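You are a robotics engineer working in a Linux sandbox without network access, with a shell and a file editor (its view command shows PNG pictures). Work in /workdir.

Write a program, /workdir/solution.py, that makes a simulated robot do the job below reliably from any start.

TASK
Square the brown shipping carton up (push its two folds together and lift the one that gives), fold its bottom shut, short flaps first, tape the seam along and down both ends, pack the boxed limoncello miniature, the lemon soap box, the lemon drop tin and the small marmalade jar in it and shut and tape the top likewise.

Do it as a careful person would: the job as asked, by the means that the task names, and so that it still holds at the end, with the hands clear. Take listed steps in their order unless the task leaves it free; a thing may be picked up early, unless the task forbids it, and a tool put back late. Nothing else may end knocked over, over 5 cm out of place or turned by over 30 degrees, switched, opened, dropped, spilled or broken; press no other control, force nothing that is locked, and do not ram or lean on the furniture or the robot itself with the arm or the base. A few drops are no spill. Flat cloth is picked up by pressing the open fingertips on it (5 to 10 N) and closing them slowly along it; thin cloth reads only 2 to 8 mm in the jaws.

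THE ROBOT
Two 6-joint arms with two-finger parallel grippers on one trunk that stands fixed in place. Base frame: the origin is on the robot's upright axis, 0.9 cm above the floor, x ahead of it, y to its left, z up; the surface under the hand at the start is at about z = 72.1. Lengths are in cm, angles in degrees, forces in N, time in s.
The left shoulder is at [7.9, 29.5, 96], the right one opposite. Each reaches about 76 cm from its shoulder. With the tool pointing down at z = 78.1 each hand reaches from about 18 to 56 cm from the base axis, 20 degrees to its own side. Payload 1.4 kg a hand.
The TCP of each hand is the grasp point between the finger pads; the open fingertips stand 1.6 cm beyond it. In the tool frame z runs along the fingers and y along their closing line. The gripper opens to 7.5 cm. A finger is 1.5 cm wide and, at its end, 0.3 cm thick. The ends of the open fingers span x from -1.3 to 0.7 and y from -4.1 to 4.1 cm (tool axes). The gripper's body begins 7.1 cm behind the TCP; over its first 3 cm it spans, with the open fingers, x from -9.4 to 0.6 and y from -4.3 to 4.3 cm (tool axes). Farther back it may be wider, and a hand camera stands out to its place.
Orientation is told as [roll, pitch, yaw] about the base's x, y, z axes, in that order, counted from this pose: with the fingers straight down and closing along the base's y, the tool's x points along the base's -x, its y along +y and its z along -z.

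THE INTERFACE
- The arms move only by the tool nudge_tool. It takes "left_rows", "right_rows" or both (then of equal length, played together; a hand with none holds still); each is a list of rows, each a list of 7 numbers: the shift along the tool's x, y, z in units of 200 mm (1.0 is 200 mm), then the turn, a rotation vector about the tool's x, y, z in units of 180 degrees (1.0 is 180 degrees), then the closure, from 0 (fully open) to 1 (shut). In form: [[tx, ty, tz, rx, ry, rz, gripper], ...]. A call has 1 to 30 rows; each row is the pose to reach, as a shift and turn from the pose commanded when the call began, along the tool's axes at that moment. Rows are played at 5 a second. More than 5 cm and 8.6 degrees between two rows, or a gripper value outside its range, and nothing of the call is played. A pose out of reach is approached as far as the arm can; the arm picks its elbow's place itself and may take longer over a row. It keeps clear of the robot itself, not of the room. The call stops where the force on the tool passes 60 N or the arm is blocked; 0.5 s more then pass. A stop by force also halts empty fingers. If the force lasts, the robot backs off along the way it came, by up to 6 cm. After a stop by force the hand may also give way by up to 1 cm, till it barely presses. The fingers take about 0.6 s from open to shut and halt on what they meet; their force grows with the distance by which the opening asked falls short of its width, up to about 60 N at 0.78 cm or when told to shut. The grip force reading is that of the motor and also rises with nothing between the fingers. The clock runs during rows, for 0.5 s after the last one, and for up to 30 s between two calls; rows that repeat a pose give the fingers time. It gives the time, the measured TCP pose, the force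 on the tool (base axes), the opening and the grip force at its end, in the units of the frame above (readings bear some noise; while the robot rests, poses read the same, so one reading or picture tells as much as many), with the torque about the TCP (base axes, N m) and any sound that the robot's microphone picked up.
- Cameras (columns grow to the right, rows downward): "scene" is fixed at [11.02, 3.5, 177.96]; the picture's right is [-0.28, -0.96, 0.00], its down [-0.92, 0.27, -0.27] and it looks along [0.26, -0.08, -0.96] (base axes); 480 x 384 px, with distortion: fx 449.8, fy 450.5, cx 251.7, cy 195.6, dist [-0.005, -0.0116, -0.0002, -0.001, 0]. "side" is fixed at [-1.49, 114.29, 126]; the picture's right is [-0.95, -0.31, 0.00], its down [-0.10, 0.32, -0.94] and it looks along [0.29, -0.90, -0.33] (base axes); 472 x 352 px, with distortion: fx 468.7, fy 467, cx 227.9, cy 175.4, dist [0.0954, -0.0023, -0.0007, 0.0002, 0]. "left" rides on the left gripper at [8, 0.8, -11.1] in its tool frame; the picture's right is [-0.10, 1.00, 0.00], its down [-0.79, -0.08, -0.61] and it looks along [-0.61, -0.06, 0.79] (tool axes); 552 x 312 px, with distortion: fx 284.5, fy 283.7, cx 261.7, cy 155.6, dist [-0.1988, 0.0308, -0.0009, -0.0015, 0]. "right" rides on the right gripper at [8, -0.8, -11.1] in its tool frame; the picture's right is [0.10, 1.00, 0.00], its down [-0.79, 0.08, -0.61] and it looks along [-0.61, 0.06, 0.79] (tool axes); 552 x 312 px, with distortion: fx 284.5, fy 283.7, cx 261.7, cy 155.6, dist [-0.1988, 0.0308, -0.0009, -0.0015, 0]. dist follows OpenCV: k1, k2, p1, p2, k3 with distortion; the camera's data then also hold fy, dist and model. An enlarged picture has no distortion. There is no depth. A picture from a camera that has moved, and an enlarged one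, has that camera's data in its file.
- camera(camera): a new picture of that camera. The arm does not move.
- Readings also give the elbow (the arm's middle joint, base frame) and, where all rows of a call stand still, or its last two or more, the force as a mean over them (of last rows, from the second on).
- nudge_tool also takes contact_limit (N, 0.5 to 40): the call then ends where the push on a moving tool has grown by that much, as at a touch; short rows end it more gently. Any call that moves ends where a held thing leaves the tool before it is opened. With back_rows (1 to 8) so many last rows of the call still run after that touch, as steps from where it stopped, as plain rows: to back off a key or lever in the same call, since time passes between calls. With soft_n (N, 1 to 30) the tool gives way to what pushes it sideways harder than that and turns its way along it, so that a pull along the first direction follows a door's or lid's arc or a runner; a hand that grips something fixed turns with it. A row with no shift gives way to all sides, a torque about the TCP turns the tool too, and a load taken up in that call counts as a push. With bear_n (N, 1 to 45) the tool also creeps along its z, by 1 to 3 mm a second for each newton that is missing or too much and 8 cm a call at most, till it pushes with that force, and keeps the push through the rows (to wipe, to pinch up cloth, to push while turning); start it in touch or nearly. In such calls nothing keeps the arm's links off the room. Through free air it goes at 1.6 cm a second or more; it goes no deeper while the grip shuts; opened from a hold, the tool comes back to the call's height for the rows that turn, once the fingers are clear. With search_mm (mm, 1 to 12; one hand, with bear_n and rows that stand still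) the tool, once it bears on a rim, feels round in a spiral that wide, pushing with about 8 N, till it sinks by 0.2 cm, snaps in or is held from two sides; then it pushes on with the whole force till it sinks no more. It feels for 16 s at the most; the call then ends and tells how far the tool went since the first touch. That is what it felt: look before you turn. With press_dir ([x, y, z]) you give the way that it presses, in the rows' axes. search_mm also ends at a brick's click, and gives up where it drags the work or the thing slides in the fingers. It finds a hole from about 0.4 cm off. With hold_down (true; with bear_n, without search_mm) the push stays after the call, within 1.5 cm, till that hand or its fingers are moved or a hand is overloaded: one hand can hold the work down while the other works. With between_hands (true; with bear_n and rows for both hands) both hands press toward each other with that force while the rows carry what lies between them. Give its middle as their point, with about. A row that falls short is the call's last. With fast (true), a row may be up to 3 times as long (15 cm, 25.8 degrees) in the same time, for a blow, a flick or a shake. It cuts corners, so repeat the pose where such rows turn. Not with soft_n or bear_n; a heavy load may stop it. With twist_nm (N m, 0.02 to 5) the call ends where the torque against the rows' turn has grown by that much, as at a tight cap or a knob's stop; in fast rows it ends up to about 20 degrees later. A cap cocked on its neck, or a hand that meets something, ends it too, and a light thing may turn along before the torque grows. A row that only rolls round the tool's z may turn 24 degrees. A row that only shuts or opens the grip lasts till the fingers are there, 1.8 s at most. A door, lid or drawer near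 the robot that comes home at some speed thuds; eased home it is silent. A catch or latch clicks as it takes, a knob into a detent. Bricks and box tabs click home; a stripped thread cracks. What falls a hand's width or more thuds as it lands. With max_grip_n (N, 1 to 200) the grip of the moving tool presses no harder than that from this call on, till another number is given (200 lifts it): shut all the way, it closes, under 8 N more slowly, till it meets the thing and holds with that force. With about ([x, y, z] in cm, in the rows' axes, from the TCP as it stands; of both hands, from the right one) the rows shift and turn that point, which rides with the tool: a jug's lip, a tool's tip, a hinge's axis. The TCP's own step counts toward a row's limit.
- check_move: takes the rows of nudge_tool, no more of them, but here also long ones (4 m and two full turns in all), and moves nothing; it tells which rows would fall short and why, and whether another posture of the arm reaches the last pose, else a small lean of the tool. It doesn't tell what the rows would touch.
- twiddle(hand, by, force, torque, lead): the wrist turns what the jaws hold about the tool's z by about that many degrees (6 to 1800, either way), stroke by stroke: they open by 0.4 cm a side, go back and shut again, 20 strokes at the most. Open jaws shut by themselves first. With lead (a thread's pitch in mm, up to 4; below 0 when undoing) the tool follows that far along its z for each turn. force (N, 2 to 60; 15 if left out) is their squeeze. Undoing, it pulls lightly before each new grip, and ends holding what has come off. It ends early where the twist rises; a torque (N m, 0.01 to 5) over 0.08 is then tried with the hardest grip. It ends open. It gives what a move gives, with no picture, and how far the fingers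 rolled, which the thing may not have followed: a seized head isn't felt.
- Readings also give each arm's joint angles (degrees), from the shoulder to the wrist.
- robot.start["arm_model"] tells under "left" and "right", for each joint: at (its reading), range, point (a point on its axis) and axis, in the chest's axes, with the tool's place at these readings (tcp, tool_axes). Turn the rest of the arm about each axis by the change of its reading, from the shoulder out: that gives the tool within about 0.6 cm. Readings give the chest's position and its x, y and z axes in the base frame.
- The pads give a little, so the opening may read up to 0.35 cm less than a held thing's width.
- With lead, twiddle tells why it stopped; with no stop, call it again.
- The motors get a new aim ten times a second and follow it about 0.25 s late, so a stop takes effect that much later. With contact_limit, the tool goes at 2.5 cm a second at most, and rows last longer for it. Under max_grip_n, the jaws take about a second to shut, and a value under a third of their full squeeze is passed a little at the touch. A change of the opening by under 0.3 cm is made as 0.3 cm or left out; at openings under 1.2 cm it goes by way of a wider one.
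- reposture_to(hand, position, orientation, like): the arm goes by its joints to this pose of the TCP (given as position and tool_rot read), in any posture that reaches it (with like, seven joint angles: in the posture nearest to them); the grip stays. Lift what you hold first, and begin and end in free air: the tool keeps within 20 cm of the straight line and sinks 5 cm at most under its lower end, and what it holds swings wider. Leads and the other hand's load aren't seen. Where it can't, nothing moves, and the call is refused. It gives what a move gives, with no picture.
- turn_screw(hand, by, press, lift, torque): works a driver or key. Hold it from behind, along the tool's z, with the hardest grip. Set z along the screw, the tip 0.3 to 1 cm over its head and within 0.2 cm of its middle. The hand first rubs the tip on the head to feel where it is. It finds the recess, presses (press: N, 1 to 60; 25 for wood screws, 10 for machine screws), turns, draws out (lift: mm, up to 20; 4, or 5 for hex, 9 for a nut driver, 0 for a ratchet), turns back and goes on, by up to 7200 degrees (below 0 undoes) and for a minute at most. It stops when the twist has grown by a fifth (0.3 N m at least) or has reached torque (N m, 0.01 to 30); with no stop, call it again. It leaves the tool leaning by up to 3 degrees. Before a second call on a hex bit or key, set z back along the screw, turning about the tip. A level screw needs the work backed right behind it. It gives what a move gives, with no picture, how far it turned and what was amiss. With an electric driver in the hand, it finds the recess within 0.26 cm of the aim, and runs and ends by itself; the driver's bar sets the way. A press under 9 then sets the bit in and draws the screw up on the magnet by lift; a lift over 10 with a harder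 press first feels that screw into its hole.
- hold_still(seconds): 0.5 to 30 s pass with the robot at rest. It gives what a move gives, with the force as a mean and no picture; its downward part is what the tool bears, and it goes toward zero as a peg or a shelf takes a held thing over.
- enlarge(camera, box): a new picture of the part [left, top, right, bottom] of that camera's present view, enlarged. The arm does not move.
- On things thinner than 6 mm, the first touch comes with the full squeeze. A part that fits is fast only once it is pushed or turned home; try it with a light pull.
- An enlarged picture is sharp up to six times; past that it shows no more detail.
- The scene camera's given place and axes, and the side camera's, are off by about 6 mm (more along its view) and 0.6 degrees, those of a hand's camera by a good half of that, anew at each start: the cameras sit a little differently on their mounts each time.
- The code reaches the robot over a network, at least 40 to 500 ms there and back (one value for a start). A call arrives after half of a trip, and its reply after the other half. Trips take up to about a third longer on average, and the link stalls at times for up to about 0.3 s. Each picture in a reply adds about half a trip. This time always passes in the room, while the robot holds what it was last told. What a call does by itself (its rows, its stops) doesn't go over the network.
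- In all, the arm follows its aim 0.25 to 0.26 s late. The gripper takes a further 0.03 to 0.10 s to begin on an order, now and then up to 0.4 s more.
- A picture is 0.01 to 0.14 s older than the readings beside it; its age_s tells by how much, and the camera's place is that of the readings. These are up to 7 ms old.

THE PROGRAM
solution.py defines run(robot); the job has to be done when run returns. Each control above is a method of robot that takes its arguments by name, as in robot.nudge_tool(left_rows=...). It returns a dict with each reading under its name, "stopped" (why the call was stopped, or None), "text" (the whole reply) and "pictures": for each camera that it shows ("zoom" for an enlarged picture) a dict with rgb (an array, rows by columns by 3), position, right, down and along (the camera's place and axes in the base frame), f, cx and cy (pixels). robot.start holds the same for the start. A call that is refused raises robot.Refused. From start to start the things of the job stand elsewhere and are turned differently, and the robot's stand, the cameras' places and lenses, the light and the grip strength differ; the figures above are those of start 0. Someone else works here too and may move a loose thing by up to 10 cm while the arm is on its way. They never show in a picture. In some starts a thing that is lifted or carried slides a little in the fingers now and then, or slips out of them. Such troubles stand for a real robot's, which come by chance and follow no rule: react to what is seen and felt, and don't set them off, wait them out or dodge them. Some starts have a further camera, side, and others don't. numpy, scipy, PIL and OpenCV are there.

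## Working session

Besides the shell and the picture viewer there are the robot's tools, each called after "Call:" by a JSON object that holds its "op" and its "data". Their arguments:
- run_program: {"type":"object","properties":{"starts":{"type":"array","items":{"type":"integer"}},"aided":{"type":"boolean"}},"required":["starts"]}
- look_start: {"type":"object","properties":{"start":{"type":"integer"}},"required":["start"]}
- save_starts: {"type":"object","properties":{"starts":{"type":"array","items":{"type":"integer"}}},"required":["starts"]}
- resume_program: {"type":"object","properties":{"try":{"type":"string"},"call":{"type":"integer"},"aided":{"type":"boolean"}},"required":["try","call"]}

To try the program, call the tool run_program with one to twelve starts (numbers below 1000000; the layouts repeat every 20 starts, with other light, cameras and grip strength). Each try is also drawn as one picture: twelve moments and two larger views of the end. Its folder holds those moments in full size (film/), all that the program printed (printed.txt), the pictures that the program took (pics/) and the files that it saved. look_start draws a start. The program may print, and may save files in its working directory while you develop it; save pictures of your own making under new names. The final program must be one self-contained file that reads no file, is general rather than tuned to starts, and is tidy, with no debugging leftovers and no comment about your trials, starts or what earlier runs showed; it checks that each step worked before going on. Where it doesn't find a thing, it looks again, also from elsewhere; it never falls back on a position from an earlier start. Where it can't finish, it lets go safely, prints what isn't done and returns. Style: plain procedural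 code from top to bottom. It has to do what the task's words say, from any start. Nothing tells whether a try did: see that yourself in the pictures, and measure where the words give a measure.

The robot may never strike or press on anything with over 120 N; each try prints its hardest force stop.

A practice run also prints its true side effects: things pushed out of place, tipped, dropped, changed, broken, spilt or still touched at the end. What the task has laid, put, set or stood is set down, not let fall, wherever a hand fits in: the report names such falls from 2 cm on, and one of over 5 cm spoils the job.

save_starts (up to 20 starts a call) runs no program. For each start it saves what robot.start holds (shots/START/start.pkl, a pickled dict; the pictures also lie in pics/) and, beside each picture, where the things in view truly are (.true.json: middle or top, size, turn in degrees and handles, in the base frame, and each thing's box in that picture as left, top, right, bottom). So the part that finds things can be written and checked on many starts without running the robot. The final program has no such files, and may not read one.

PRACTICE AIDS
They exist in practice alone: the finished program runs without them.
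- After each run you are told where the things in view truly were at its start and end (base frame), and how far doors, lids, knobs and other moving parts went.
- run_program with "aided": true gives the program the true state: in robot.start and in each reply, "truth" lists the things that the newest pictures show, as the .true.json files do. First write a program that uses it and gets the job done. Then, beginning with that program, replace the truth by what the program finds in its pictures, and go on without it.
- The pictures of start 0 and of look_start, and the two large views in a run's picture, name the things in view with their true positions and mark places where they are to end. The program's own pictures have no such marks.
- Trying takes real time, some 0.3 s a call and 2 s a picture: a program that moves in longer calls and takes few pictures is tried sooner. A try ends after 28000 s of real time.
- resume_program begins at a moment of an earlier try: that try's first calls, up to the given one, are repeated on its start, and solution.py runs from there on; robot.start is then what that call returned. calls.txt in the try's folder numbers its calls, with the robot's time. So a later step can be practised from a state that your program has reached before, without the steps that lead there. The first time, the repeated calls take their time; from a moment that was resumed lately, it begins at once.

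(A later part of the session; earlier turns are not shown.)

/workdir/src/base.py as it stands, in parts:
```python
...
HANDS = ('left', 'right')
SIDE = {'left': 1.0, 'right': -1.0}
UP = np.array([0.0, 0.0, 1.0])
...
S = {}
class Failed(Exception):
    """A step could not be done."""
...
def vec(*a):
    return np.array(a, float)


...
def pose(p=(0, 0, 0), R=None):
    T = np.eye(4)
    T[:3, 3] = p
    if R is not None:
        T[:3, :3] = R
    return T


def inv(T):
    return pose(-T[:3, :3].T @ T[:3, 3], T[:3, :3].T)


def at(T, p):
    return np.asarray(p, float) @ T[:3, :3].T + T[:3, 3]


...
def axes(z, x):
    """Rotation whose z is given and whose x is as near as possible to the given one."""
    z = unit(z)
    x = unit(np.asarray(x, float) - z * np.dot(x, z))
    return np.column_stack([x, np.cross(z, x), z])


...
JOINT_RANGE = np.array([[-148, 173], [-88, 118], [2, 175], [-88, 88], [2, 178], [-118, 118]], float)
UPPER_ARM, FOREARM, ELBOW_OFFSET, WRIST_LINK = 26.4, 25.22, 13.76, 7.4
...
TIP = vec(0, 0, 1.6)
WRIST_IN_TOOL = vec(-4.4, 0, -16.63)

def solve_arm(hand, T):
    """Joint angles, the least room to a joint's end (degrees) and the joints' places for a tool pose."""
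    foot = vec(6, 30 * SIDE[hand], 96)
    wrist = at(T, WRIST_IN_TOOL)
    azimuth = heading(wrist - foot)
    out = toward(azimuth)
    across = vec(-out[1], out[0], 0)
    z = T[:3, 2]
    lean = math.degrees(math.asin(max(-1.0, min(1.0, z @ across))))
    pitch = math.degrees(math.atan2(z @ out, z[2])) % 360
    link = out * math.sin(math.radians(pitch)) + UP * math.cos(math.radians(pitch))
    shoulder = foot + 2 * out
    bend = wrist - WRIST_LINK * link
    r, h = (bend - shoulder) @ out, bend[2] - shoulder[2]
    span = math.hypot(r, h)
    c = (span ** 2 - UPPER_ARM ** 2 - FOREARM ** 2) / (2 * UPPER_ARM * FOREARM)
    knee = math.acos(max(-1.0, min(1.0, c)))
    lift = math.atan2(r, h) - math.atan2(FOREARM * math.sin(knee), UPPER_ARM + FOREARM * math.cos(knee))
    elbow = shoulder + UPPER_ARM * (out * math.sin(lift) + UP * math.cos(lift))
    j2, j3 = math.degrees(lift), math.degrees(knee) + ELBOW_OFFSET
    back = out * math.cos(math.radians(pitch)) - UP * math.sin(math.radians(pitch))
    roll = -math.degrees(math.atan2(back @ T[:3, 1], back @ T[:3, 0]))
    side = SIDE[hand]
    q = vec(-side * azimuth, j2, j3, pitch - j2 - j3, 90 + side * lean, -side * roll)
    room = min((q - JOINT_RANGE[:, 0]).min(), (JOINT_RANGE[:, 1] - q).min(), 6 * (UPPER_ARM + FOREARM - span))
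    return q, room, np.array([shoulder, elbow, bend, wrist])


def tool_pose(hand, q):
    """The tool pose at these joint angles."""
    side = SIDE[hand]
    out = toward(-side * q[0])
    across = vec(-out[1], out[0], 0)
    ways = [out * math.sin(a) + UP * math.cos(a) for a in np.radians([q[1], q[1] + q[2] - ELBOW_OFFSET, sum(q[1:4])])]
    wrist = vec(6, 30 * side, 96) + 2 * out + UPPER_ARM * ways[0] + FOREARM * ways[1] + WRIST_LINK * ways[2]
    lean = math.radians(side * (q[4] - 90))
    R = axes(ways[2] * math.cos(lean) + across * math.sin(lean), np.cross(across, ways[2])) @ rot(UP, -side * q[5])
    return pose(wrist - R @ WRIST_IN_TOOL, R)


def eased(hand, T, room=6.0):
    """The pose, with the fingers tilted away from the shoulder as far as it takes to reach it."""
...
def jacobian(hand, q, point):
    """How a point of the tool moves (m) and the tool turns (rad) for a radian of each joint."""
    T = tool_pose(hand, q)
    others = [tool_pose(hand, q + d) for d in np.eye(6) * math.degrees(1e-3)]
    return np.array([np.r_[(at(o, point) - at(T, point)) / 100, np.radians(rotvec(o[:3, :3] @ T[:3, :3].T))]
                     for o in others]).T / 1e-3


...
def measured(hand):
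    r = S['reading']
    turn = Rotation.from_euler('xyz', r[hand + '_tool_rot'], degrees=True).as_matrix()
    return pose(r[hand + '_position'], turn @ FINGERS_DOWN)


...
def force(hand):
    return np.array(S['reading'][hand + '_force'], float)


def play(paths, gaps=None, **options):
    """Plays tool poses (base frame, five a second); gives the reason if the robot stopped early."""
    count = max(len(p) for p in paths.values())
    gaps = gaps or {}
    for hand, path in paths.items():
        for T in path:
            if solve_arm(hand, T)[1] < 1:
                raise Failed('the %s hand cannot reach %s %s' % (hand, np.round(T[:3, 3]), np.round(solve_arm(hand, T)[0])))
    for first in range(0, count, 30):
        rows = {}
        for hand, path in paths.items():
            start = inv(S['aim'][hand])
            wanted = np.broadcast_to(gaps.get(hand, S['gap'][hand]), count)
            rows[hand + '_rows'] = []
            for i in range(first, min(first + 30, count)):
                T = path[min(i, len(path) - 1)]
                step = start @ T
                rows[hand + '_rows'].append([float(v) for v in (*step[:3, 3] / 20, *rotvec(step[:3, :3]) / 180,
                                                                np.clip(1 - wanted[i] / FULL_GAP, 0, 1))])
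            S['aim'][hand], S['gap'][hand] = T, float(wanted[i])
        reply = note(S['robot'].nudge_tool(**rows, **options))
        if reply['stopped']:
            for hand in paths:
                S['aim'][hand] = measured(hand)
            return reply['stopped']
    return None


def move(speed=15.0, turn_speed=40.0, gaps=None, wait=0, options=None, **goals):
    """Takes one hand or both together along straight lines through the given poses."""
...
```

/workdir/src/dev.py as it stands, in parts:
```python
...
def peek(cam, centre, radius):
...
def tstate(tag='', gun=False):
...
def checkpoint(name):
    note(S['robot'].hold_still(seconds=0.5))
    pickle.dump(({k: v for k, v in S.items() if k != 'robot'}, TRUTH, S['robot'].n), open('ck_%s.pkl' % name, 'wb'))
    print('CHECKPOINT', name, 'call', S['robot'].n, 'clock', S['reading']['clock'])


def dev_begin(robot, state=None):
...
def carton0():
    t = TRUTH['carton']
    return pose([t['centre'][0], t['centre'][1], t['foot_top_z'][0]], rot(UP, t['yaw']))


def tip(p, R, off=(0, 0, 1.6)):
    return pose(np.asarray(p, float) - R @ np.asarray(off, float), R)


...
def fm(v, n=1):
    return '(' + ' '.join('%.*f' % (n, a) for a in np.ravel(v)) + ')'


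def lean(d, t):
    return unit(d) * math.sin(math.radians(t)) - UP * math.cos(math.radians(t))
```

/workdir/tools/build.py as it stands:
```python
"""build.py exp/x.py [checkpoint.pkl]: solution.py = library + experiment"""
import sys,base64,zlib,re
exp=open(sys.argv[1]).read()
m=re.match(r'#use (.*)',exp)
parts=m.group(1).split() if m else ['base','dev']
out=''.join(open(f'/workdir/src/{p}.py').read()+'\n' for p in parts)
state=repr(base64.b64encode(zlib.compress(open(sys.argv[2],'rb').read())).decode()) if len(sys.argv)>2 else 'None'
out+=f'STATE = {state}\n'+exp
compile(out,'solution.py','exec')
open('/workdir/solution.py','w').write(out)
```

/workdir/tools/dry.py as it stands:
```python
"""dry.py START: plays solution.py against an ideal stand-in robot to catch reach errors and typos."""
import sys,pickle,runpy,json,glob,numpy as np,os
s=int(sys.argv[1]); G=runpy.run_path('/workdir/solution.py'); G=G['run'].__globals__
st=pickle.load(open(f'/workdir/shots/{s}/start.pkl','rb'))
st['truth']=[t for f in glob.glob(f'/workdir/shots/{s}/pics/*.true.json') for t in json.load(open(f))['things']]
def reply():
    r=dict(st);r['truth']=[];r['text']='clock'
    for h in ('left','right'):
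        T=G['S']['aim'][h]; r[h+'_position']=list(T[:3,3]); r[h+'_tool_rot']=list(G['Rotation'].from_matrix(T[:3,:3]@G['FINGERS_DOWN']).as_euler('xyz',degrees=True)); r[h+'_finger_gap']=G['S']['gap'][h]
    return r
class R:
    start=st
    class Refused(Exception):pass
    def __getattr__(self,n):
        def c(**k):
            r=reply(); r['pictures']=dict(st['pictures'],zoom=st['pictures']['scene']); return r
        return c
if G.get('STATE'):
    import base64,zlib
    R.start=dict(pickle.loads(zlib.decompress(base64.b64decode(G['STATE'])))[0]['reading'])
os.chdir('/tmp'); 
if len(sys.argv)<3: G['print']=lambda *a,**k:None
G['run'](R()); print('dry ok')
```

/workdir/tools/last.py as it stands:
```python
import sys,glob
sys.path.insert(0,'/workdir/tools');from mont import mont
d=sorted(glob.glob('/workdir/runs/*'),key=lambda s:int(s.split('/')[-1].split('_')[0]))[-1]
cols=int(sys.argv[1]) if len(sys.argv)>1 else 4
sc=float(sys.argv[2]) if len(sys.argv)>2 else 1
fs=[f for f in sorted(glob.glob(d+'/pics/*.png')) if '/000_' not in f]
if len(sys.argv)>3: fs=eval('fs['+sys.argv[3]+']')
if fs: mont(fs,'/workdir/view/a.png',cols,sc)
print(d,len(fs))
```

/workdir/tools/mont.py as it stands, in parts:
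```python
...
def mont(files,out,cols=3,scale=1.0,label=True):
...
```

Call:
{"op": "run_program", "data": {"starts": [3], "aided": true}}

```text
start 3: the program ran to its end; ended at 64 s after 25 calls; force stops 0; side effects: order carton back is still touched; picture: runs/009_start3/film.png
truly, at the start (base frame, cm): brown shipping carton middle [37.4, -17.9, 73.1], turned -74.0 degrees; boxed limoncello miniature middle [49.3, 16.1, 75.5], turned -150.0 degrees; brown shipping carton inside top [33.1, -19.1, 80.7], turned -74.0 degrees; lemon soap box middle [45.3, 24.0, 75.1], turned -150.0 degrees; lemon drop tin middle [58.5, 8.6, 75.2], turned -153.0 degrees; small marmalade jar middle [50.0, 4.2, 75.7], turned -153.0 degrees; brown shipping carton left bottom flap middle [28.2, -16.8, 73.7], turned to 0.0 degrees (shut 90.0, open 0.0); brown shipping carton left wall middle [36.4, -14.5, 73.7], turned to 2.0 degrees (shut 90.0, open 0.0); brown shipping carton front bottom flap middle [28.8, -20.3, 73.1], turned to 0.0 degrees (shut 90.0, open 0.0); brown shipping carton left top flap middle [44.6, -12.1, 73.7], turned to 0.0 degrees (shut 90.0, open 0.0); brown shipping carton front top flap middle [45.9, -15.4, 73.1], turned to 0.0 degrees (shut 90.0, open 0.0); terracotta tile middle [41.5, 59.3, 73.3], turned -94.0 degrees; brown shipping carton back bottom flap middle [33.0, -34.7, 74.0], turned to 0.0 degrees (shut 90.0, open 0.0); brown shipping carton back wall middle [41.5, -32.3, 74.0], turned to 178.0 degrees (shut 90.0, open 0.0); brown shipping carton back top flap middle [50.0, -29.8, 74.0], turned to 0.0 degrees (shut 90.0, open 0.0); folded blue t-shirt middle [60.8, 57.1, 78.0], turned -94.0 degrees
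truly, at the end (base frame, cm): brown shipping carton middle [38.7, -20.1, 73.5], turned -77.0 degrees; boxed limoncello miniature middle [49.3, 16.1, 75.5], turned -150.0 degrees; brown shipping carton inside top [34.4, -21.4, 81.1], turned -77.0 degrees; lemon soap box middle [45.3, 24.0, 75.1], turned -150.0 degrees; lemon drop tin middle [58.5, 8.6, 75.2], turned -153.0 degrees; small marmalade jar middle [50.0, 4.2, 75.7], turned -153.0 degrees; brown shipping carton right wall middle [42.9, -38.2, 73.1], turned to 2.0 degrees (shut 90.0, open 0.0); brown shipping carton back wall middle [42.1, -34.8, 73.8], turned to 178.0 degrees (shut 90.0, open 0.0); brown shipping carton right bottom flap middle [34.6, -40.1, 73.1], turned to 0.0 degrees (shut 90.0, open 0.0); brown shipping carton back top flap middle [50.7, -32.8, 73.8], turned to 0.0 degrees (shut 90.0, open 0.0); brown shipping carton left wall middle [37.9, -16.7, 74.2], turned to 2.0 degrees (shut 90.0, open 0.0); brown shipping carton back bottom flap middle [33.4, -36.7, 73.8], turned to 0.0 degrees (shut 90.0, open 0.0); brown shipping carton left bottom flap middle [29.7, -18.6, 74.2], turned to 0.0 degrees (shut 90.0, open 0.0); brown shipping carton left top flap middle [46.2, -14.8, 74.2], turned to 0.0 degrees (shut 90.0, open 0.0); blue tape gun middle [38.5, -59.0, 75.8], turned -9.0 degrees; brown shipping carton front bottom flap middle [30.1, -22.1, 73.5], turned to 0.0 degrees (shut 90.0, open 0.0)
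truly, parts that move: brown shipping carton left bottom flap turns from 90 (shut) to 0 (open) degrees: 0 at the start, 0 to 0 on the way, 0 at the end; brown shipping carton left wall turns from 90 (shut) to 0 (open) degrees: 2 at the start, 2 to 2 on the way, 2 at the end; brown shipping carton front bottom flap turns from 90 (shut) to 0 (open) degrees: 0 at the start, 0 to 0 on the way, 0 at the end; brown shipping carton left top flap turns from 90 (shut) to 0 (open) degrees: 0 at the start, 0 to 0 on the way, 0 at the end; brown shipping carton front top flap turns from 90 (shut) to 0 (open) degrees: 0 at the start, 0 to 0 on the way, 0 at the end; brown shipping carton back bottom flap turns from 90 (shut) to 0 (open) degrees: 0 at the start, 0 to 0 on the way, 0 at the end; brown shipping carton back wall turns from 90 (shut) to 0 (open) degrees: 178 at the start, 178 to 178 on the way, 178 at the end; brown shipping carton back top flap turns from 90 (shut) to 0 (open) degrees: 0 at the start, 0 to 0 on the way, 0 at the end
[3] down l (33.6 -4.3 74.4) err (1.0 -0.7 2.4) rot (-3 -1 -0) F (-3 7 11) gap 0.0
[3] down r (45.2 -46.0 74.3) err (0.2 0.4 2.0) rot (2 -0 -1) F (1 -0 5) gap 0.0
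0.19673916518989598 0.1577457696221809
h 0.7 F 10 (-8.8 1.0 2.1) (20.1 -0.9 2.9) (-0.4 0.8 0.5)
[6]  truth: carton (37.3 -17.5 73.1) yaw -74 tilt 0; lew=2
h 0.7 F 20 (-3.7 1.7 7.6) (15.8 -1.3 4.8) (0.4 -0.9 -0.5)
[7]  truth: carton (37.3 -17.5 73.1) yaw -74 tilt 0; lew=2
h 0.7 F 30 (0.1 1.8 14.1) (13.0 -0.1 5.3) (0.8 -0.5 0.1)
[8]  truth: carton (37.3 -17.5 73.1) yaw -74 tilt 0; lew=2
h 0.5 F 10 (-8.6 1.1 2.5) (20.0 -1.2 2.7) (-2.9 0.9 0.4)
[13]  truth: carton (38.2 -18.0 73.1) yaw -77 tilt 0; lew=2
h 0.5 F 20 (-3.5 1.8 7.8) (15.8 -1.3 4.6) (0.0 -0.7 0.1)
[14]  truth: carton (38.2 -18.0 73.1) yaw -77 tilt 0; lew=2
h 0.5 F 30 (0.1 1.7 14.0) (13.0 -0.2 5.1) (-1.0 -0.2 0.3)
[15]  truth: carton (38.2 -18.0 73.1) yaw -77 tilt 0; lew=2
h 0.3 F 10 (-8.7 1.0 2.3) (20.1 -1.1 2.4) (-2.2 1.0 0.1)
[20]  truth: carton (38.5 -17.7 73.1) yaw -79 tilt 0; lew=2
h 0.3 F 20 (-3.8 1.9 7.5) (15.7 -1.5 4.5) (-1.8 -0.1 0.2)
[21]  truth: carton (38.5 -17.7 73.1) yaw -79 tilt 0; lew=2
h 0.3 F 30 (0.1 1.9 14.0) (12.7 -0.2 4.9) (-4.8 3.4 1.5)
[22]  truth: carton (38.5 -17.7 73.1) yaw -79 tilt 0; lew=2
CHECKPOINT sq call 25 clock 64.3
```

```bash
cd /workdir; python3 tools/last.py 3
```

```text
/workdir/runs/009_start3 3
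```

View /workdir/view/a.png

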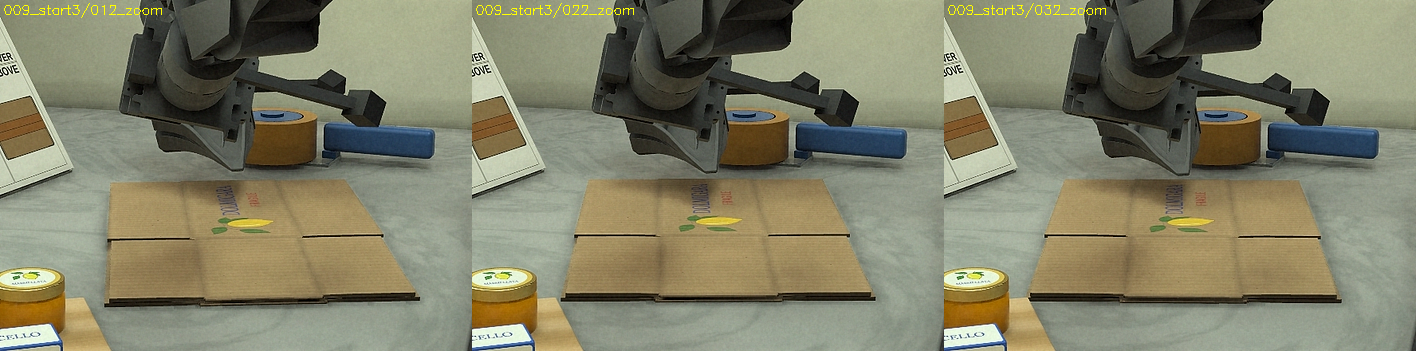

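```bash
cd /workdir; cat > tools/stiff.py <<'E'
import pickle,sys
exec(open('/workdir/src/base.py').read());np.set_printoptions(precision=2,suppress=True,linewidth=200)
A=[];B=[]
for f in sys.argv[1:]:
  for n,r,aim in pickle.load(open(f,'rb')):
    S['reading']=r
    if r['stopped']: continue
    for h in HANDS:
        q=np.delete(r[h+'_joint angles'],2); qa=solve_arm(h,aim[h])[0]
        tau=-jacobian(h,q,vec(0,0,0)).T@np.r_[r[h+'_force'],r[h+'_torque']]
        A.append(np.radians(qa-q));B.append(tau)
A=np.array(A);B=np.array(B)
for j in range(6):
    k=A[:,j]@B[:,j]/(A[:,j]@A[:,j]);print(j,round(k,1),'max defl',np.degrees(abs(A[:,j]).max()).round(1),'median',np.degrees(np.median(abs(A[:,j]))).round(2),'resid',np.std(B[:,j]-k*A[:,j]).round(2))
E
python3 tools/stiff.py runs/009*/log.pkl
cat > exp/e3.py <<'E'
def run(robot):
    robot=dev_begin(robot)
    C=carton0(); e,f=C[:3,0],C[:3,1]
    RL=axes(lean(f+0.8*e,45),-e); RR=axes(lean(-e+0.4*f,30),-f)
    L=lambda x,y,z: eased('left',tip(at(C,[x,y,z]),RL)); Rr=lambda x,z: eased('right',tip(at(C,[x,-2,z]),RR))
    w=lambda h: fm(at(inv(C)@measured(h),TIP))+fm(force(h),0)
    move(left=L(-2,-14.5,10),right=Rr(28,10),gaps={'left':0.1,'right':0.1})
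    move(left=L(-2,-14.5,0.5),right=Rr(28,0.5),wait=2,speed=8)
    move(left=L(-2,-14.5,-0.8),right=Rr(28,-0.8),wait=2,speed=3)
    zl=at(inv(C)@measured('left'),TIP)[2]; zr=at(inv(C)@measured('right'),TIP)[2]; print(w('left'),w('right'))
    move(left=L(-2,-14.5,zl+0.6),right=Rr(27,zr+0.2),wait=2,speed=3)
    move(left=L(-2,-11.5,zl+0.6),wait=2,speed=2); print(w('left')); tstate()
    peek('side',at(C,[-2,-12,1]),5)
    move(left=L(-2,-11.3,zl-1.6),wait=2,speed=2); print(w('left')); tstate()
    peek('side',at(C,[-2,-12,1]),5)
    move(right=Rr(24.5,zr+0.2),speed=2,wait=2); print(w('left'),w('right')); tstate()
    for a in (10,20,30,45,60,75,90):
        ar=math.radians(a)
        move(right=Rr(10+14.5*math.cos(ar),14.5*math.sin(ar)-0.3),speed=4,wait=2); print(a,w('left'),w('right')); tstate()
        if a%30==0: peek('side',at(C,[8,0,8]),22)
    checkpoint('sq')
    move(right=Rr(28,14),speed=6); peek('side',at(C,[8,0,8]),22); tstate()
E
python3 tools/build.py exp/e3.py;python3 tools/dry.py 3 2>&1 | tail -1
```

```text
0 61.4 max defl 0.9 median 0.26 resid 0.37
1 59.5 max defl 2.9 median 0.4 resid 0.6
2 66.7 max defl 0.7 median 0.2 resid 0.57
3 1.8 max defl 3.2 median 0.33 resid 0.47
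4 16.8 max defl 2.3 median 0.38 resid 0.13
5 6.8 max defl 0.8 median 0.23 resid 0.07
dry ok
```

Call:
{"op": "run_program", "data": {"starts": [3], "aided": true}}

```text
start 3: the program ran to its end; ended at 38 s after 22 calls; force stops 0; side effects: none; picture: runs/010_start3/film.png
truly, at the start (base frame, cm): brown shipping carton middle [37.4, -17.9, 73.1], turned -74.0 degrees; boxed limoncello miniature middle [49.3, 16.1, 75.5], turned -150.0 degrees; brown shipping carton inside top [33.1, -19.1, 80.7], turned -74.0 degrees; lemon soap box middle [45.3, 24.0, 75.1], turned -150.0 degrees; lemon drop tin middle [58.5, 8.6, 75.2], turned -153.0 degrees; small marmalade jar middle [50.0, 4.2, 75.7], turned -153.0 degrees; brown shipping carton left bottom flap middle [28.2, -16.8, 73.7], turned to 0.0 degrees (shut 90.0, open 0.0); brown shipping carton left wall middle [36.4, -14.5, 73.7], turned to 2.0 degrees (shut 90.0, open 0.0); brown shipping carton front bottom flap middle [28.8, -20.3, 73.1], turned to 0.0 degrees (shut 90.0, open 0.0); brown shipping carton left top flap middle [44.6, -12.1, 73.7], turned to 0.0 degrees (shut 90.0, open 0.0); brown shipping carton front top flap middle [45.9, -15.4, 73.1], turned to 0.0 degrees (shut 90.0, open 0.0); terracotta tile middle [41.5, 59.3, 73.3], turned -94.0 degrees; brown shipping carton back bottom flap middle [33.0, -34.7, 74.0], turned to 0.0 degrees (shut 90.0, open 0.0); brown shipping carton back wall middle [41.5, -32.3, 74.0], turned to 178.0 degrees (shut 90.0, open 0.0); brown shipping carton back top flap middle [50.0, -29.8, 74.0], turned to 0.0 degrees (shut 90.0, open 0.0); folded blue t-shirt middle [60.8, 57.1, 78.0], turned -94.0 degrees
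truly, at the end (base frame, cm): brown shipping carton middle [37.4, -17.9, 73.1], turned -74.0 degrees; boxed limoncello miniature middle [49.3, 16.1, 75.5], turned -150.0 degrees; brown shipping carton inside top [33.1, -19.1, 80.7], turned -74.0 degrees; lemon soap box middle [45.3, 24.0, 75.1], turned -150.0 degrees; lemon drop tin middle [58.5, 8.6, 75.2], turned -153.0 degrees; small marmalade jar middle [50.0, 4.2, 75.7], turned -153.0 degrees; brown shipping carton left bottom flap middle [28.2, -16.8, 73.7], turned to 0.0 degrees (shut 90.0, open 0.0); brown shipping carton left wall middle [36.4, -14.5, 73.7], turned to 2.0 degrees (shut 90.0, open 0.0); brown shipping carton front bottom flap middle [28.8, -20.3, 73.1], turned to 0.0 degrees (shut 90.0, open 0.0); brown shipping carton back wall middle [41.5, -32.3, 74.0], turned to 178.0 degrees (shut 90.0, open 0.0); brown shipping carton back bottom flap middle [33.0, -34.7, 74.0], turned to 0.0 degrees (shut 90.0, open 0.0); brown shipping carton left top flap middle [44.6, -12.1, 73.7], turned to 0.0 degrees (shut 90.0, open 0.0); brown shipping carton back top flap middle [50.0, -29.8, 74.0], turned to 0.0 degrees (shut 90.0, open 0.0); blue tape gun middle [38.5, -59.0, 75.8], turned -9.0 degrees; brown shipping carton front top flap middle [45.9, -15.4, 73.1], turned to 0.0 degrees (shut 90.0, open 0.0); order board middle [50.2, 14.3, 73.3], turned -153.0 degrees
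truly, parts that move: brown shipping carton left bottom flap turns from 90 (shut) to 0 (open) degrees: 0 at the start, 0 to 0 on the way, 0 at the end; brown shipping carton left wall turns from 90 (shut) to 0 (open) degrees: 2 at the start, 2 to 2 on the way, 2 at the end; brown shipping carton front bottom flap turns from 90 (shut) to 0 (open) degrees: 0 at the start, 0 to 0 on the way, 0 at the end; brown shipping carton left top flap turns from 90 (shut) to 0 (open) degrees: 0 at the start, 0 to 0 on the way, 0 at the end; brown shipping carton front top flap turns from 90 (shut) to 0 (open) degrees: 0 at the start, 0 to 0 on the way, 0 at the end; brown shipping carton back bottom flap turns from 90 (shut) to 0 (open) degrees: 0 at the start, 0 to 0 on the way, 0 at the end; brown shipping carton back wall turns from 90 (shut) to 0 (open) degrees: 178 at the start, 178 to 178 on the way, 178 at the end; brown shipping carton back top flap turns from 90 (shut) to 0 (open) degrees: 0 at the start, 0 to 0 on the way, 0 at the end
   [1] left hand out of reach, approached as far as the arm can: row 19 (row 19: the arm would meet the robot's body; short by 2.3 cm and 3.0 degrees)
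   [2] left hand out of reach, approached as far as the arm can: row 3 (row 3: the arm would meet the robot's body; short by 1.6 cm and 0.0 degrees)
   [3] left hand out of reach, approached as far as the arm can: row 1 (row 1: the arm would meet the robot's body; short by 0.4 cm and 0.0 degrees)
(-12.2 -10.9 9.1)(0 1 1) (23.7 -2.7 7.1)(-4 3 0)
(-13.3 -6.7 18.7)(-0 -2 0)
[5]  truth: carton (37.4 -17.9 73.1) yaw -74 tilt 0; lew=2
(-13.1 -6.7 17.0)(0 -1 0)
[7]  truth: carton (37.4 -17.9 73.1) yaw -74 tilt 0; lew=2
(-13.1 -6.7 17.0)(-1 0 0) (20.0 -2.6 14.3)(2 -2 -0)
[9]  truth: carton (37.4 -17.9 73.1) yaw -74 tilt 0; lew=2
10 (-13.1 -6.7 17.0)(0 -1 1) (20.1 -2.6 9.8)(-0 1 1)
[10]  truth: carton (37.4 -17.9 73.1) yaw -74 tilt 0; lew=2
20 (-13.1 -6.7 17.0)(-1 0 0) (19.2 -2.6 11.4)(-1 -1 -1)
[11]  truth: carton (37.4 -17.9 73.1) yaw -74 tilt 0; lew=2
30 (-13.1 -6.7 17.0)(-1 0 0) (18.0 -2.6 13.7)(-0 -1 -1)
[12]  truth: carton (37.4 -17.9 73.1) yaw -74 tilt 0; lew=2
45 (-13.1 -6.7 17.0)(0 -1 1) (15.7 -2.2 16.8)(2 -1 -0)
[14]  truth: carton (37.4 -17.9 73.1) yaw -74 tilt 0; lew=2
60 (-13.1 -6.7 17.0)(-0 -1 1) (12.6 -1.9 18.9)(2 -1 1)
[15]  truth: carton (37.4 -17.9 73.1) yaw -74 tilt 0; lew=2
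75 (-13.1 -6.7 17.0)(0 0 0) (8.9 -1.9 20.2)(1 -2 1)
[17]  truth: carton (37.4 -17.9 73.1) yaw -74 tilt 0; lew=2
90 (-13.1 -6.7 17.0)(-0 -0 0) (5.2 -1.8 20.4)(2 -0 -0)
[18]  truth: carton (37.4 -17.9 73.1) yaw -74 tilt 0; lew=2
CHECKPOINT sq call 20 clock 33.7
[22]  truth: carton (37.4 -17.9 73.1) yaw -74 tilt 0; lew=2
```

```bash
cd /workdir; python3 tools/last.py 3
```

```text
/workdir/runs/010_start3 6
```

View /workdir/view/a.png

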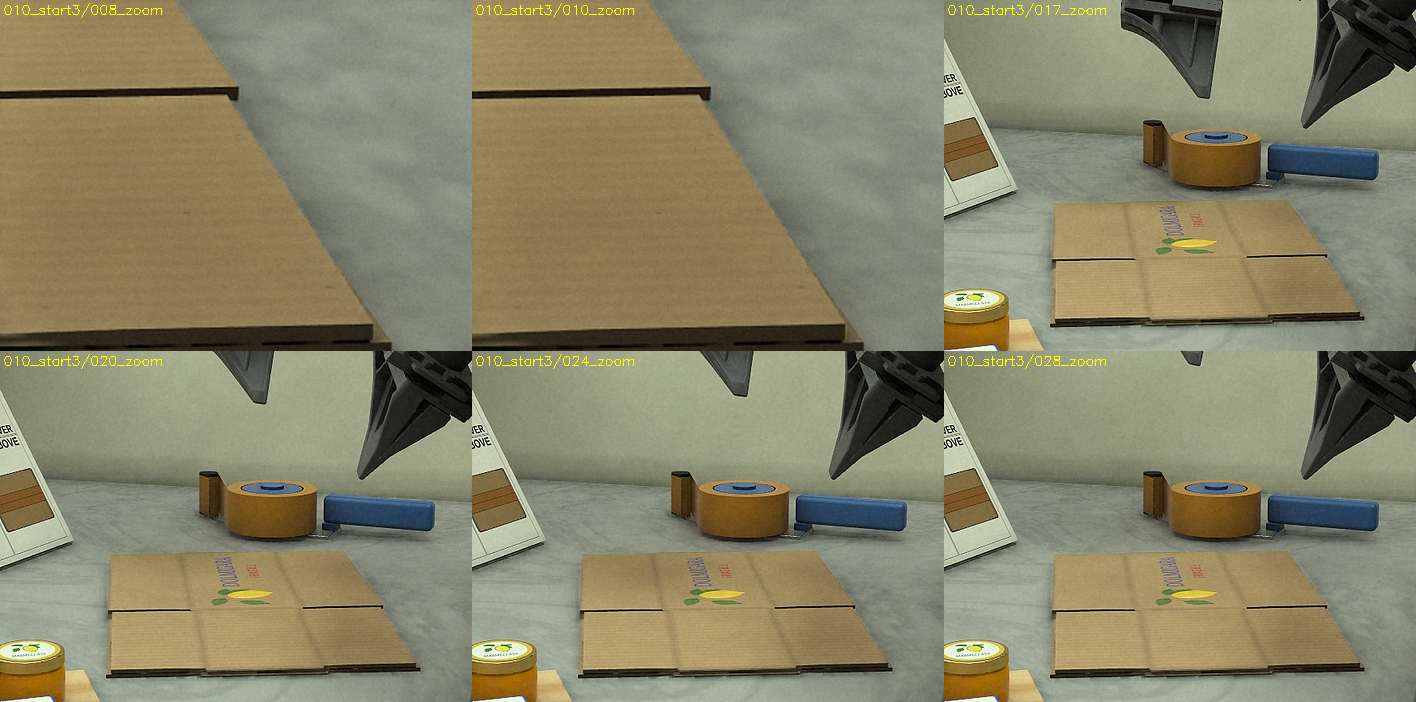

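```bash
cd /workdir; cat > /tmp/p.py <<'E'
import pickle,sys,json,glob
exec(open('/workdir/src/base.py').read())
sys.path.insert(0,'tools');from mont import mont
ims=[]
def proj(c,P):
    d=P-c['position'];z=d@c['along'];a=d@c['right']/z;b=d@c['down']/z;r=a*a+b*b;g=1+c['dist'][0]*r+c['dist'][1]*r*r
    return (c['cx']+c['f']*a*g).astype('f'),(c['cy']+c['fy']*b*g).astype('f')
for s in (1,3,4):
    st=pickle.load(open(f'shots/{s}/start.pkl','rb'));c=st['pictures']['scene'];k=6
    X,Y=np.meshgrid(25-np.arange(int(50*k))/k,50-np.arange(int(100*k))/k,indexing='ij')
    im=cv2.remap(c['rgb'][:,:,::-1].copy(),*proj(c,np.stack([X,Y,X*0+89.3],-1)),cv2.INTER_LINEAR)
    for x in range(-20,25,5):
        for y in range(-45,50,5): cv2.circle(im,(int((50-y)*k),int((25-x)*k)),1 if (x,y)!=(0,0) else 3,(0,0,255),-1)
    ims.append(im)
for s in (17,9,18):
    st=pickle.load(open(f'shots/{s}/start.pkl','rb'));c=st['pictures']['side'];k=12
    X,Z=np.meshgrid(30-np.arange(int(50*k))/k,100-np.arange(int(25*k))/k)
    im=cv2.remap(c['rgb'][:,:,::-1].copy(),*proj(c,np.stack([X,X*0+39,Z],-1)),cv2.INTER_LINEAR)
    for x in range(-20,30,5):
        for z in range(75,100,5): cv2.circle(im,(int((30-x)*k),int((100-z)*k)),1 if (x,z)!=(0,90) else 3,(0,0,255),-1)
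    ims.append(im)
mont(ims,'view/a.png',3)
E
python3 /tmp/p.py
```

```text
(no output)
```

View /workdir/view/a.png

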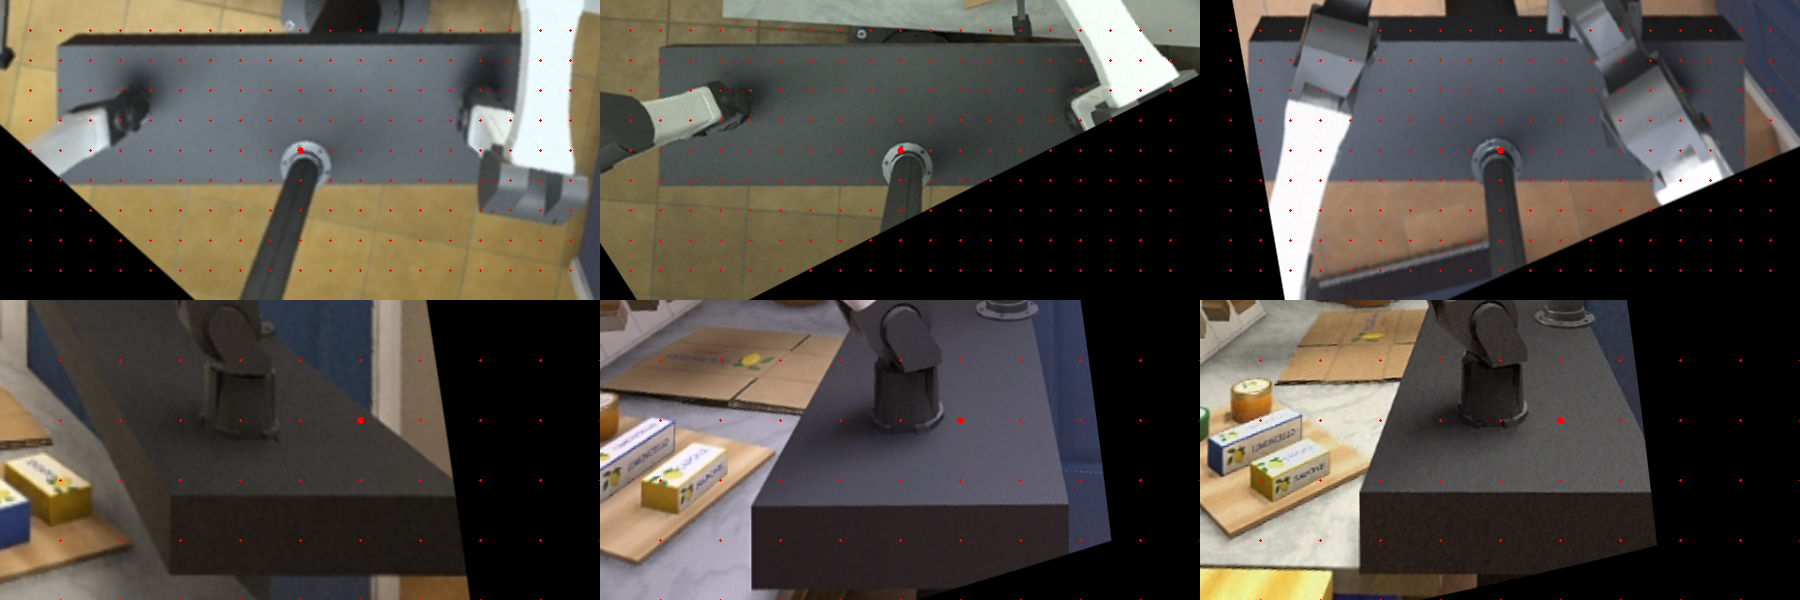

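```bash
cd /workdir; python3 - <<'E'
s=open('src/base.py').read()
a=s.index('def solve_arm'); b=s.index('def tool_pose')
s=s[:a]+'''def solve_arm(hand, T):
    """Joint angles, the least room to a joint's end (degrees) and points of the arm, for one tool pose or many."""
    side = SIDE[hand]
    foot = vec(6, 30 * side, 96)
    x, y, z = T[..., :3, 0], T[..., :3, 1], T[..., :3, 2]
    wrist = T[..., :3, 3] + T[..., :3, :3] @ WRIST_IN_TOOL
    azimuth = np.arctan2(wrist[..., 1] - foot[1], wrist[..., 0] - foot[0])
    out = np.stack([np.cos(azimuth), np.sin(azimuth), 0 * azimuth], -1)
    across = np.stack([-out[..., 1], out[..., 0], out[..., 2]], -1)

    def way(angle):
        return out * np.sin(angle)[..., None] + UP * np.cos(angle)[..., None]

    lean = np.arcsin(np.clip((z * across).sum(-1), -1, 1))
    pitch = np.arctan2((z * out).sum(-1), z[..., 2]) % (2 * math.pi)
    shoulder = foot + 2 * out
    bend = wrist - WRIST_LINK * way(pitch)
    r, h = ((bend - shoulder) * out).sum(-1), bend[..., 2] - foot[2]
    span = np.hypot(r, h)
    knee = np.arccos(np.clip((span ** 2 - UPPER_ARM ** 2 - FOREARM ** 2) / (2 * UPPER_ARM * FOREARM), -1, 1))
    lift = np.arctan2(r, h) - np.arctan2(FOREARM * np.sin(knee), UPPER_ARM + FOREARM * np.cos(knee))
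    back = way(pitch + math.pi / 2)
    roll = np.arctan2((back * y).sum(-1), (back * x).sum(-1))
    knee = knee + math.radians(ELBOW_OFFSET)
    q = np.degrees(np.stack([-side * azimuth, lift, knee, pitch - lift - knee, math.pi / 2 + side * lean, side * roll], -1))
    room = np.minimum(np.minimum(q - JOINT_RANGE[:, 0], JOINT_RANGE[:, 1] - q).min(-1), 6 * (UPPER_ARM + FOREARM - span))
    elbow = shoulder + UPPER_ARM * way(lift)
    crook = elbow + 6 * way(lift + knee - math.pi / 2) + 3 * way(lift + knee)
    return q, room, np.stack([shoulder, elbow, crook, bend, bend - 5.5 * back, wrist - 6 * back, wrist], -2)


ARM_CHAIN = np.array([(1 - t) * np.eye(7)[a] + t * np.eye(7)[b] for a, b, ts in (
    (0, 1, (0.4, 0.6, 0.8, 1)), (2, 3, (0, 0.2, 0.4, 0.6, 0.8, 1)), (4, 5, (0.3, 1)), (5, 6, (1,))) for t in ts])
ARM_RADII = vec(3.8, 3.8, 4, 4.8, 4.2, 3.6, 3.4, 3.4, 3.6, 4.2, 3, 3.7, 3.5)
PLATE = (pose((4, 0, 82.2)), vec(12, 42, 3.3))


def hand_balls(hand, opening):
    """Balls (tool frame, with radius) that cover the hand; the first FINGER_BALLS are the fingertips."""
    outline = [(-0.1, 1.3, 0.25), (0.1, 0, 0.35), (-1.3, 0, 0.35), (0, -1.8, 0.6), (-2.7, -1.8, 0.6), (-0.3, -3.8, 0.9),
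               (-2.3, -3.8, 0.9), (-4.6, -3.8, 0.9), (-0.5, -6, 1.2), (-3, -6, 1.2), (-5.6, -6, 1.2), (-8.2, -6.2, 1.2)]
    balls = [(x, s * (opening / 2 + 0.8 * r), z, r) for x, z, r in outline for s in (1, -1)]
    balls += [(x, y, -7.8, 1.2) for x in (-0.5, -4.4, -8.3) for y in (-3.4, 0, 3.4)]
    balls += [(-4.4, 0, -10.5, 3.1), (-4.4, 0, -13.5, 3.1), (-8, 0, -9.8, 1.6)]
    balls += [(x, 0.8 * SIDE[hand], -12.4, r) for x, r in ((1, 0.9), (3.5, 0.9), (6, 0.9), (9, 2.0))]
    return np.array(balls)


FINGER_BALLS = 6


def arm_balls(hand, T, opening, held=None):
    """Room to the joints' ends, and middles and radii of balls that cover hand, load and arm."""
    _, room, points = solve_arm(hand, T)
    local = hand_balls(hand, opening)
    if held is not None:
        local = np.vstack([local, held])
    middles = local[:, :3] @ np.swapaxes(T[..., :3, :3], -1, -2) + T[..., None, :3, 3]
    return room, np.concatenate([middles, ARM_CHAIN @ points], -2), np.r_[local[:, 3], ARM_RADII]


def box_distance(points, box):
    d = np.abs((points - box[0][:3, 3]) @ box[0][:3, :3]) - box[1]
    return np.linalg.norm(np.maximum(d, 0), axis=-1) + np.minimum(d.max(-1), 0)


'''+s[b:]
s=s.replace("""            if solve_arm(hand, T)[1] < 1:
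""","""            room, middles, radii = arm_balls(hand, T, S['gap'][hand])
            if room < 1 or (box_distance(middles, PLATE) - radii).min() < 1.0:
""").replace("""cannot reach %s %s' % (hand, np.round(T[:3, 3]), np.round(solve_arm(hand, T)[0])))""","""cannot reach %s %s room %.1f plate %.1f' % (hand, np.round(T[:3, 3]), np.round(solve_arm(hand, T)[0]), room, (box_distance(middles, PLATE) - radii).min()))""")
s=s.replace("""        if reply['stopped']:
""","""        if 'out of reach' in reply['text']:
            raise Failed('a hand fell short')
        if reply['stopped']:
""")
open('src/base.py','w').write(s)
exec(s)
import pickle
for n,r,aim in pickle.load(open('runs/010_start3/log.pkl','rb'))[:4]:
    S['reading']=r; room,m,ra=arm_balls('left',measured('left'),0); d=box_distance(m,PLATE)-ra; print(n,r['stopped'],d.min().round(2),d.argmin(),m[d.argmin()].round(1), (solve_arm('left',measured('left'))[0]-np.delete(r['left_joint angles'],2)).round(1))
E
sed -i 's/RL=axes(lean(f+0.8\*e,45),-e)/RL=axes(lean(f+0.8*e,40),-e)/' exp/e3.py; python3 tools/build.py exp/e3.py;for s in 4 7 15; do python3 tools/dry.py $s 2>&1 | tail -1; done
```

```text
1 None 4.03 24 [15.8 -9.1 90.7] [ 0.1  0.1 -0.1 -0.   0.1  0.1]
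2 None 1.18 24 [15.5 -9.5 87.9] [ 0.  -0.   0.1 -0.2  0.  -0. ]
3 None 1.22 24 [15.5 -9.5 87.9] [-0.  -0.   0.  -0.  -0.1 -0.1]
4 None 10.22 7 [22.4 -7.9 94.2] [ 0.   0.  -0.  -0.  -0.1 -0.1]
<run_path>.Failed: the left hand cannot reach [ 29. -13.  74.] [ 73.  55.  89.  10. 122. -11.] room 56.1 plate 0.9
<run_path>.Failed: the left hand cannot reach [29. -3. 74.] [ 68.  39. 125. -14. 117. -21.] room 50.3 plate 0.8
dry ok
```

```bash
cd /workdir; sed -i 's/radii).min() < 1.0:/radii).min() < 1.8:/' src/base.py; sed -i 's/RL=axes(lean(f+0.8\*e,40),-e)/RL=axes(lean(f+0.8*e,40),-e+0.3*f)/' exp/e3.py; python3 tools/build.py exp/e3.py;for s in 4 ; do python3 tools/dry.py $s 2>&1 | tail -1; done
```

```text
<run_path>.Failed: the left hand cannot reach [ 29. -13.  76.] [ 74.  53.  89.  14. 122. -24.] room 55.6 plate 1.6
```

Call:
{"op": "run_program", "data": {"starts": [4], "aided": true}}

```text
start 4: the program crashed; ended at 3 s after 1 calls; force stops 0; side effects: none; picture: runs/011_start4/film.png
truly, at the start (base frame, cm): brown shipping carton middle [44.4, -10.2, 73.2], turned -69.0 degrees; boxed limoncello miniature middle [47.5, 25.9, 75.8], turned 169.0 degrees; brown shipping carton inside top [40.2, -11.8, 80.9], turned -69.0 degrees; lemon soap box middle [49.3, 33.6, 75.4], turned 169.0 degrees; lemon drop tin middle [49.8, 15.3, 75.4], turned 166.0 degrees; small marmalade jar middle [40.5, 17.5, 75.8], turned 166.0 degrees; order board middle [47.0, 24.1, 73.4], turned 166.0 degrees; brown shipping carton left bottom flap middle [35.2, -10.0, 73.8], turned to 0.0 degrees (shut 90.0, open 0.0); brown shipping carton front bottom flap middle [36.1, -13.4, 73.2], turned to 0.0 degrees (shut 90.0, open 0.0); brown shipping carton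 left wall middle [43.1, -6.9, 73.8], turned to 2.0 degrees (shut 90.0, open 0.0); brown shipping carton back bottom flap middle [41.6, -27.4, 74.1], turned to 0.0 degrees (shut 90.0, open 0.0); brown shipping carton left top flap middle [51.0, -3.8, 73.8], turned to 0.0 degrees (shut 90.0, open 0.0); brown shipping carton back wall middle [49.9, -24.1, 74.1], turned to 178.0 degrees (shut 90.0, open 0.0); brown shipping carton front top flap middle [52.6, -6.9, 73.2], turned to 0.0 degrees (shut 90.0, open 0.0); brown shipping carton back top flap middle [58.1, -20.9, 74.1], turned to 0.0 degrees (shut 90.0, open 0.0)
truly, at the end (base frame, cm): brown shipping carton middle [44.4, -10.2, 73.2], turned -69.0 degrees; boxed limoncello miniature middle [47.5, 25.9, 75.8], turned 169.0 degrees; brown shipping carton inside top [40.2, -11.8, 80.9], turned -69.0 degrees; lemon soap box middle [49.3, 33.6, 75.4], turned 169.0 degrees; lemon drop tin middle [49.8, 15.3, 75.4], turned 166.0 degrees; small marmalade jar middle [40.5, 17.5, 75.8], turned 166.0 degrees; brown shipping carton left bottom flap middle [35.2, -10.0, 73.8], turned to 0.0 degrees (shut 90.0, open 0.0); brown shipping carton front bottom flap middle [36.1, -13.4, 73.2], turned to 0.0 degrees (shut 90.0, open 0.0); brown shipping carton right wall middle [51.2, -27.4, 73.4], turned to 2.0 degrees (shut 90.0, open 0.0); brown shipping carton right bottom flap middle [43.2, -30.5, 73.4], turned to -0.0 degrees (shut 90.0, open 0.0); blue tape gun middle [63.4, -45.9, 75.9], turned 11.0 degrees; brown shipping carton back wall middle [49.9, -24.1, 74.1], turned to 178.0 degrees (shut 90.0, open 0.0); brown shipping carton back bottom flap middle [41.6, -27.4, 74.1], turned to 0.0 degrees (shut 90.0, open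 0.0); brown shipping carton right top flap middle [59.0, -24.3, 73.4], turned to -0.0 degrees (shut 90.0, open 0.0); brown shipping carton left wall middle [43.1, -6.9, 73.8], turned to 2.0 degrees (shut 90.0, open 0.0); brown shipping carton back top flap middle [58.1, -20.9, 74.1], turned to 0.0 degrees (shut 90.0, open 0.0)
truly, parts that move: brown shipping carton left bottom flap turns from 90 (shut) to 0 (open) degrees: 0 at the start, 0 to 0 on the way, 0 at the end; brown shipping carton front bottom flap turns from 90 (shut) to 0 (open) degrees: 0 at the start, 0 to 0 on the way, 0 at the end; brown shipping carton left wall turns from 90 (shut) to 0 (open) degrees: 2 at the start, 2 to 2 on the way, 2 at the end; brown shipping carton back bottom flap turns from 90 (shut) to 0 (open) degrees: 0 at the start, 0 to 0 on the way, 0 at the end; brown shipping carton left top flap turns from 90 (shut) to 0 (open) degrees: 0 at the start, 0 to 0 on the way, 0 at the end; brown shipping carton back wall turns from 90 (shut) to 0 (open) degrees: 178 at the start, 178 to 178 on the way, 178 at the end; brown shipping carton front top flap turns from 90 (shut) to 0 (open) degrees: 0 at the start, 0 to 0 on the way, 0 at the end; brown shipping carton back top flap turns from 90 (shut) to 0 (open) degrees: 0 at the start, 0 to 0 on the way, 0 at the end
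Traceback (most recent call last):
  File "solution.py", line 404, in run
    move(left=L(-2,-14.5,0.5),right=Rr(28,0.5),wait=2,speed=8)
    ~~~~^^^^^^^^^^^^^^^^^^^^^^^^^^^^^^^^^^^^^^^^^^^^^^^^^^^^^^
  File "solution.py", line 279, in move
    return play(paths, gaps, **(options or {}))
  File "solution.py", line 242, in play
    raise Failed('the %s hand cannot reach %s %s room %.1f plate %.1f' % (hand, np.round(T[:3, 3]), np.round(solve_arm(hand, T)[0]), room, (box_distance(middles, PLATE) - radii).min()))
<run_path>.Failed: the left hand cannot reach [ 29. -13.  76.] [ 74.  53.  89.  14. 122. -24.] room 55.6 plate 1.6
```

```bash
cd /workdir; python3 tools/last.py 3
```

```text
/workdir/runs/011_start4 0
```

View /workdir/view/a.png

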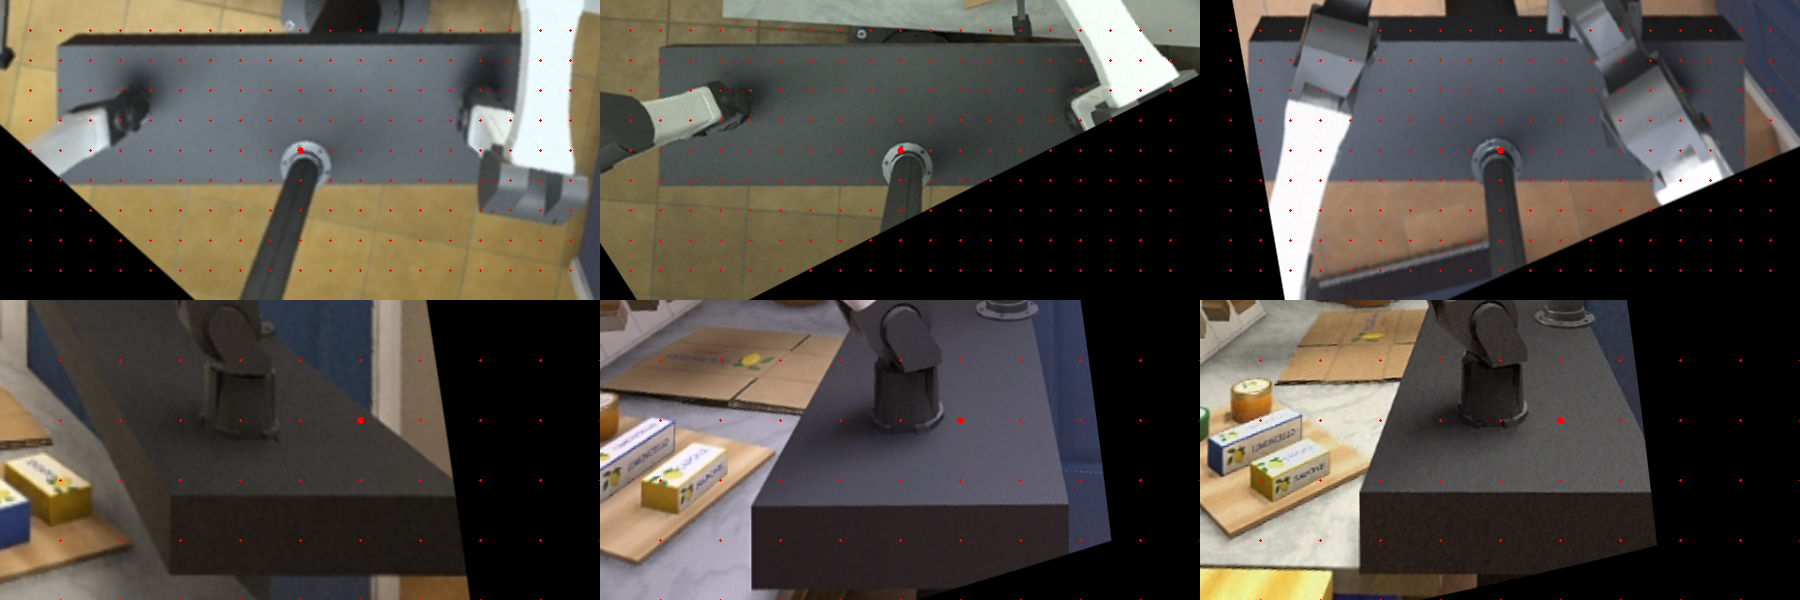

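```bash
cd /workdir; sed -i 's/RL=axes(lean(f+0.8\*e,40),-e+0.3\*f)/RL=axes(lean(f+0.8*e,40),-e)/' exp/e3.py; python3 tools/build.py exp/e3.py;for s in 15 ; do python3 tools/dry.py $s 2>&1 | tail -1; done
```

```text
dry ok
```

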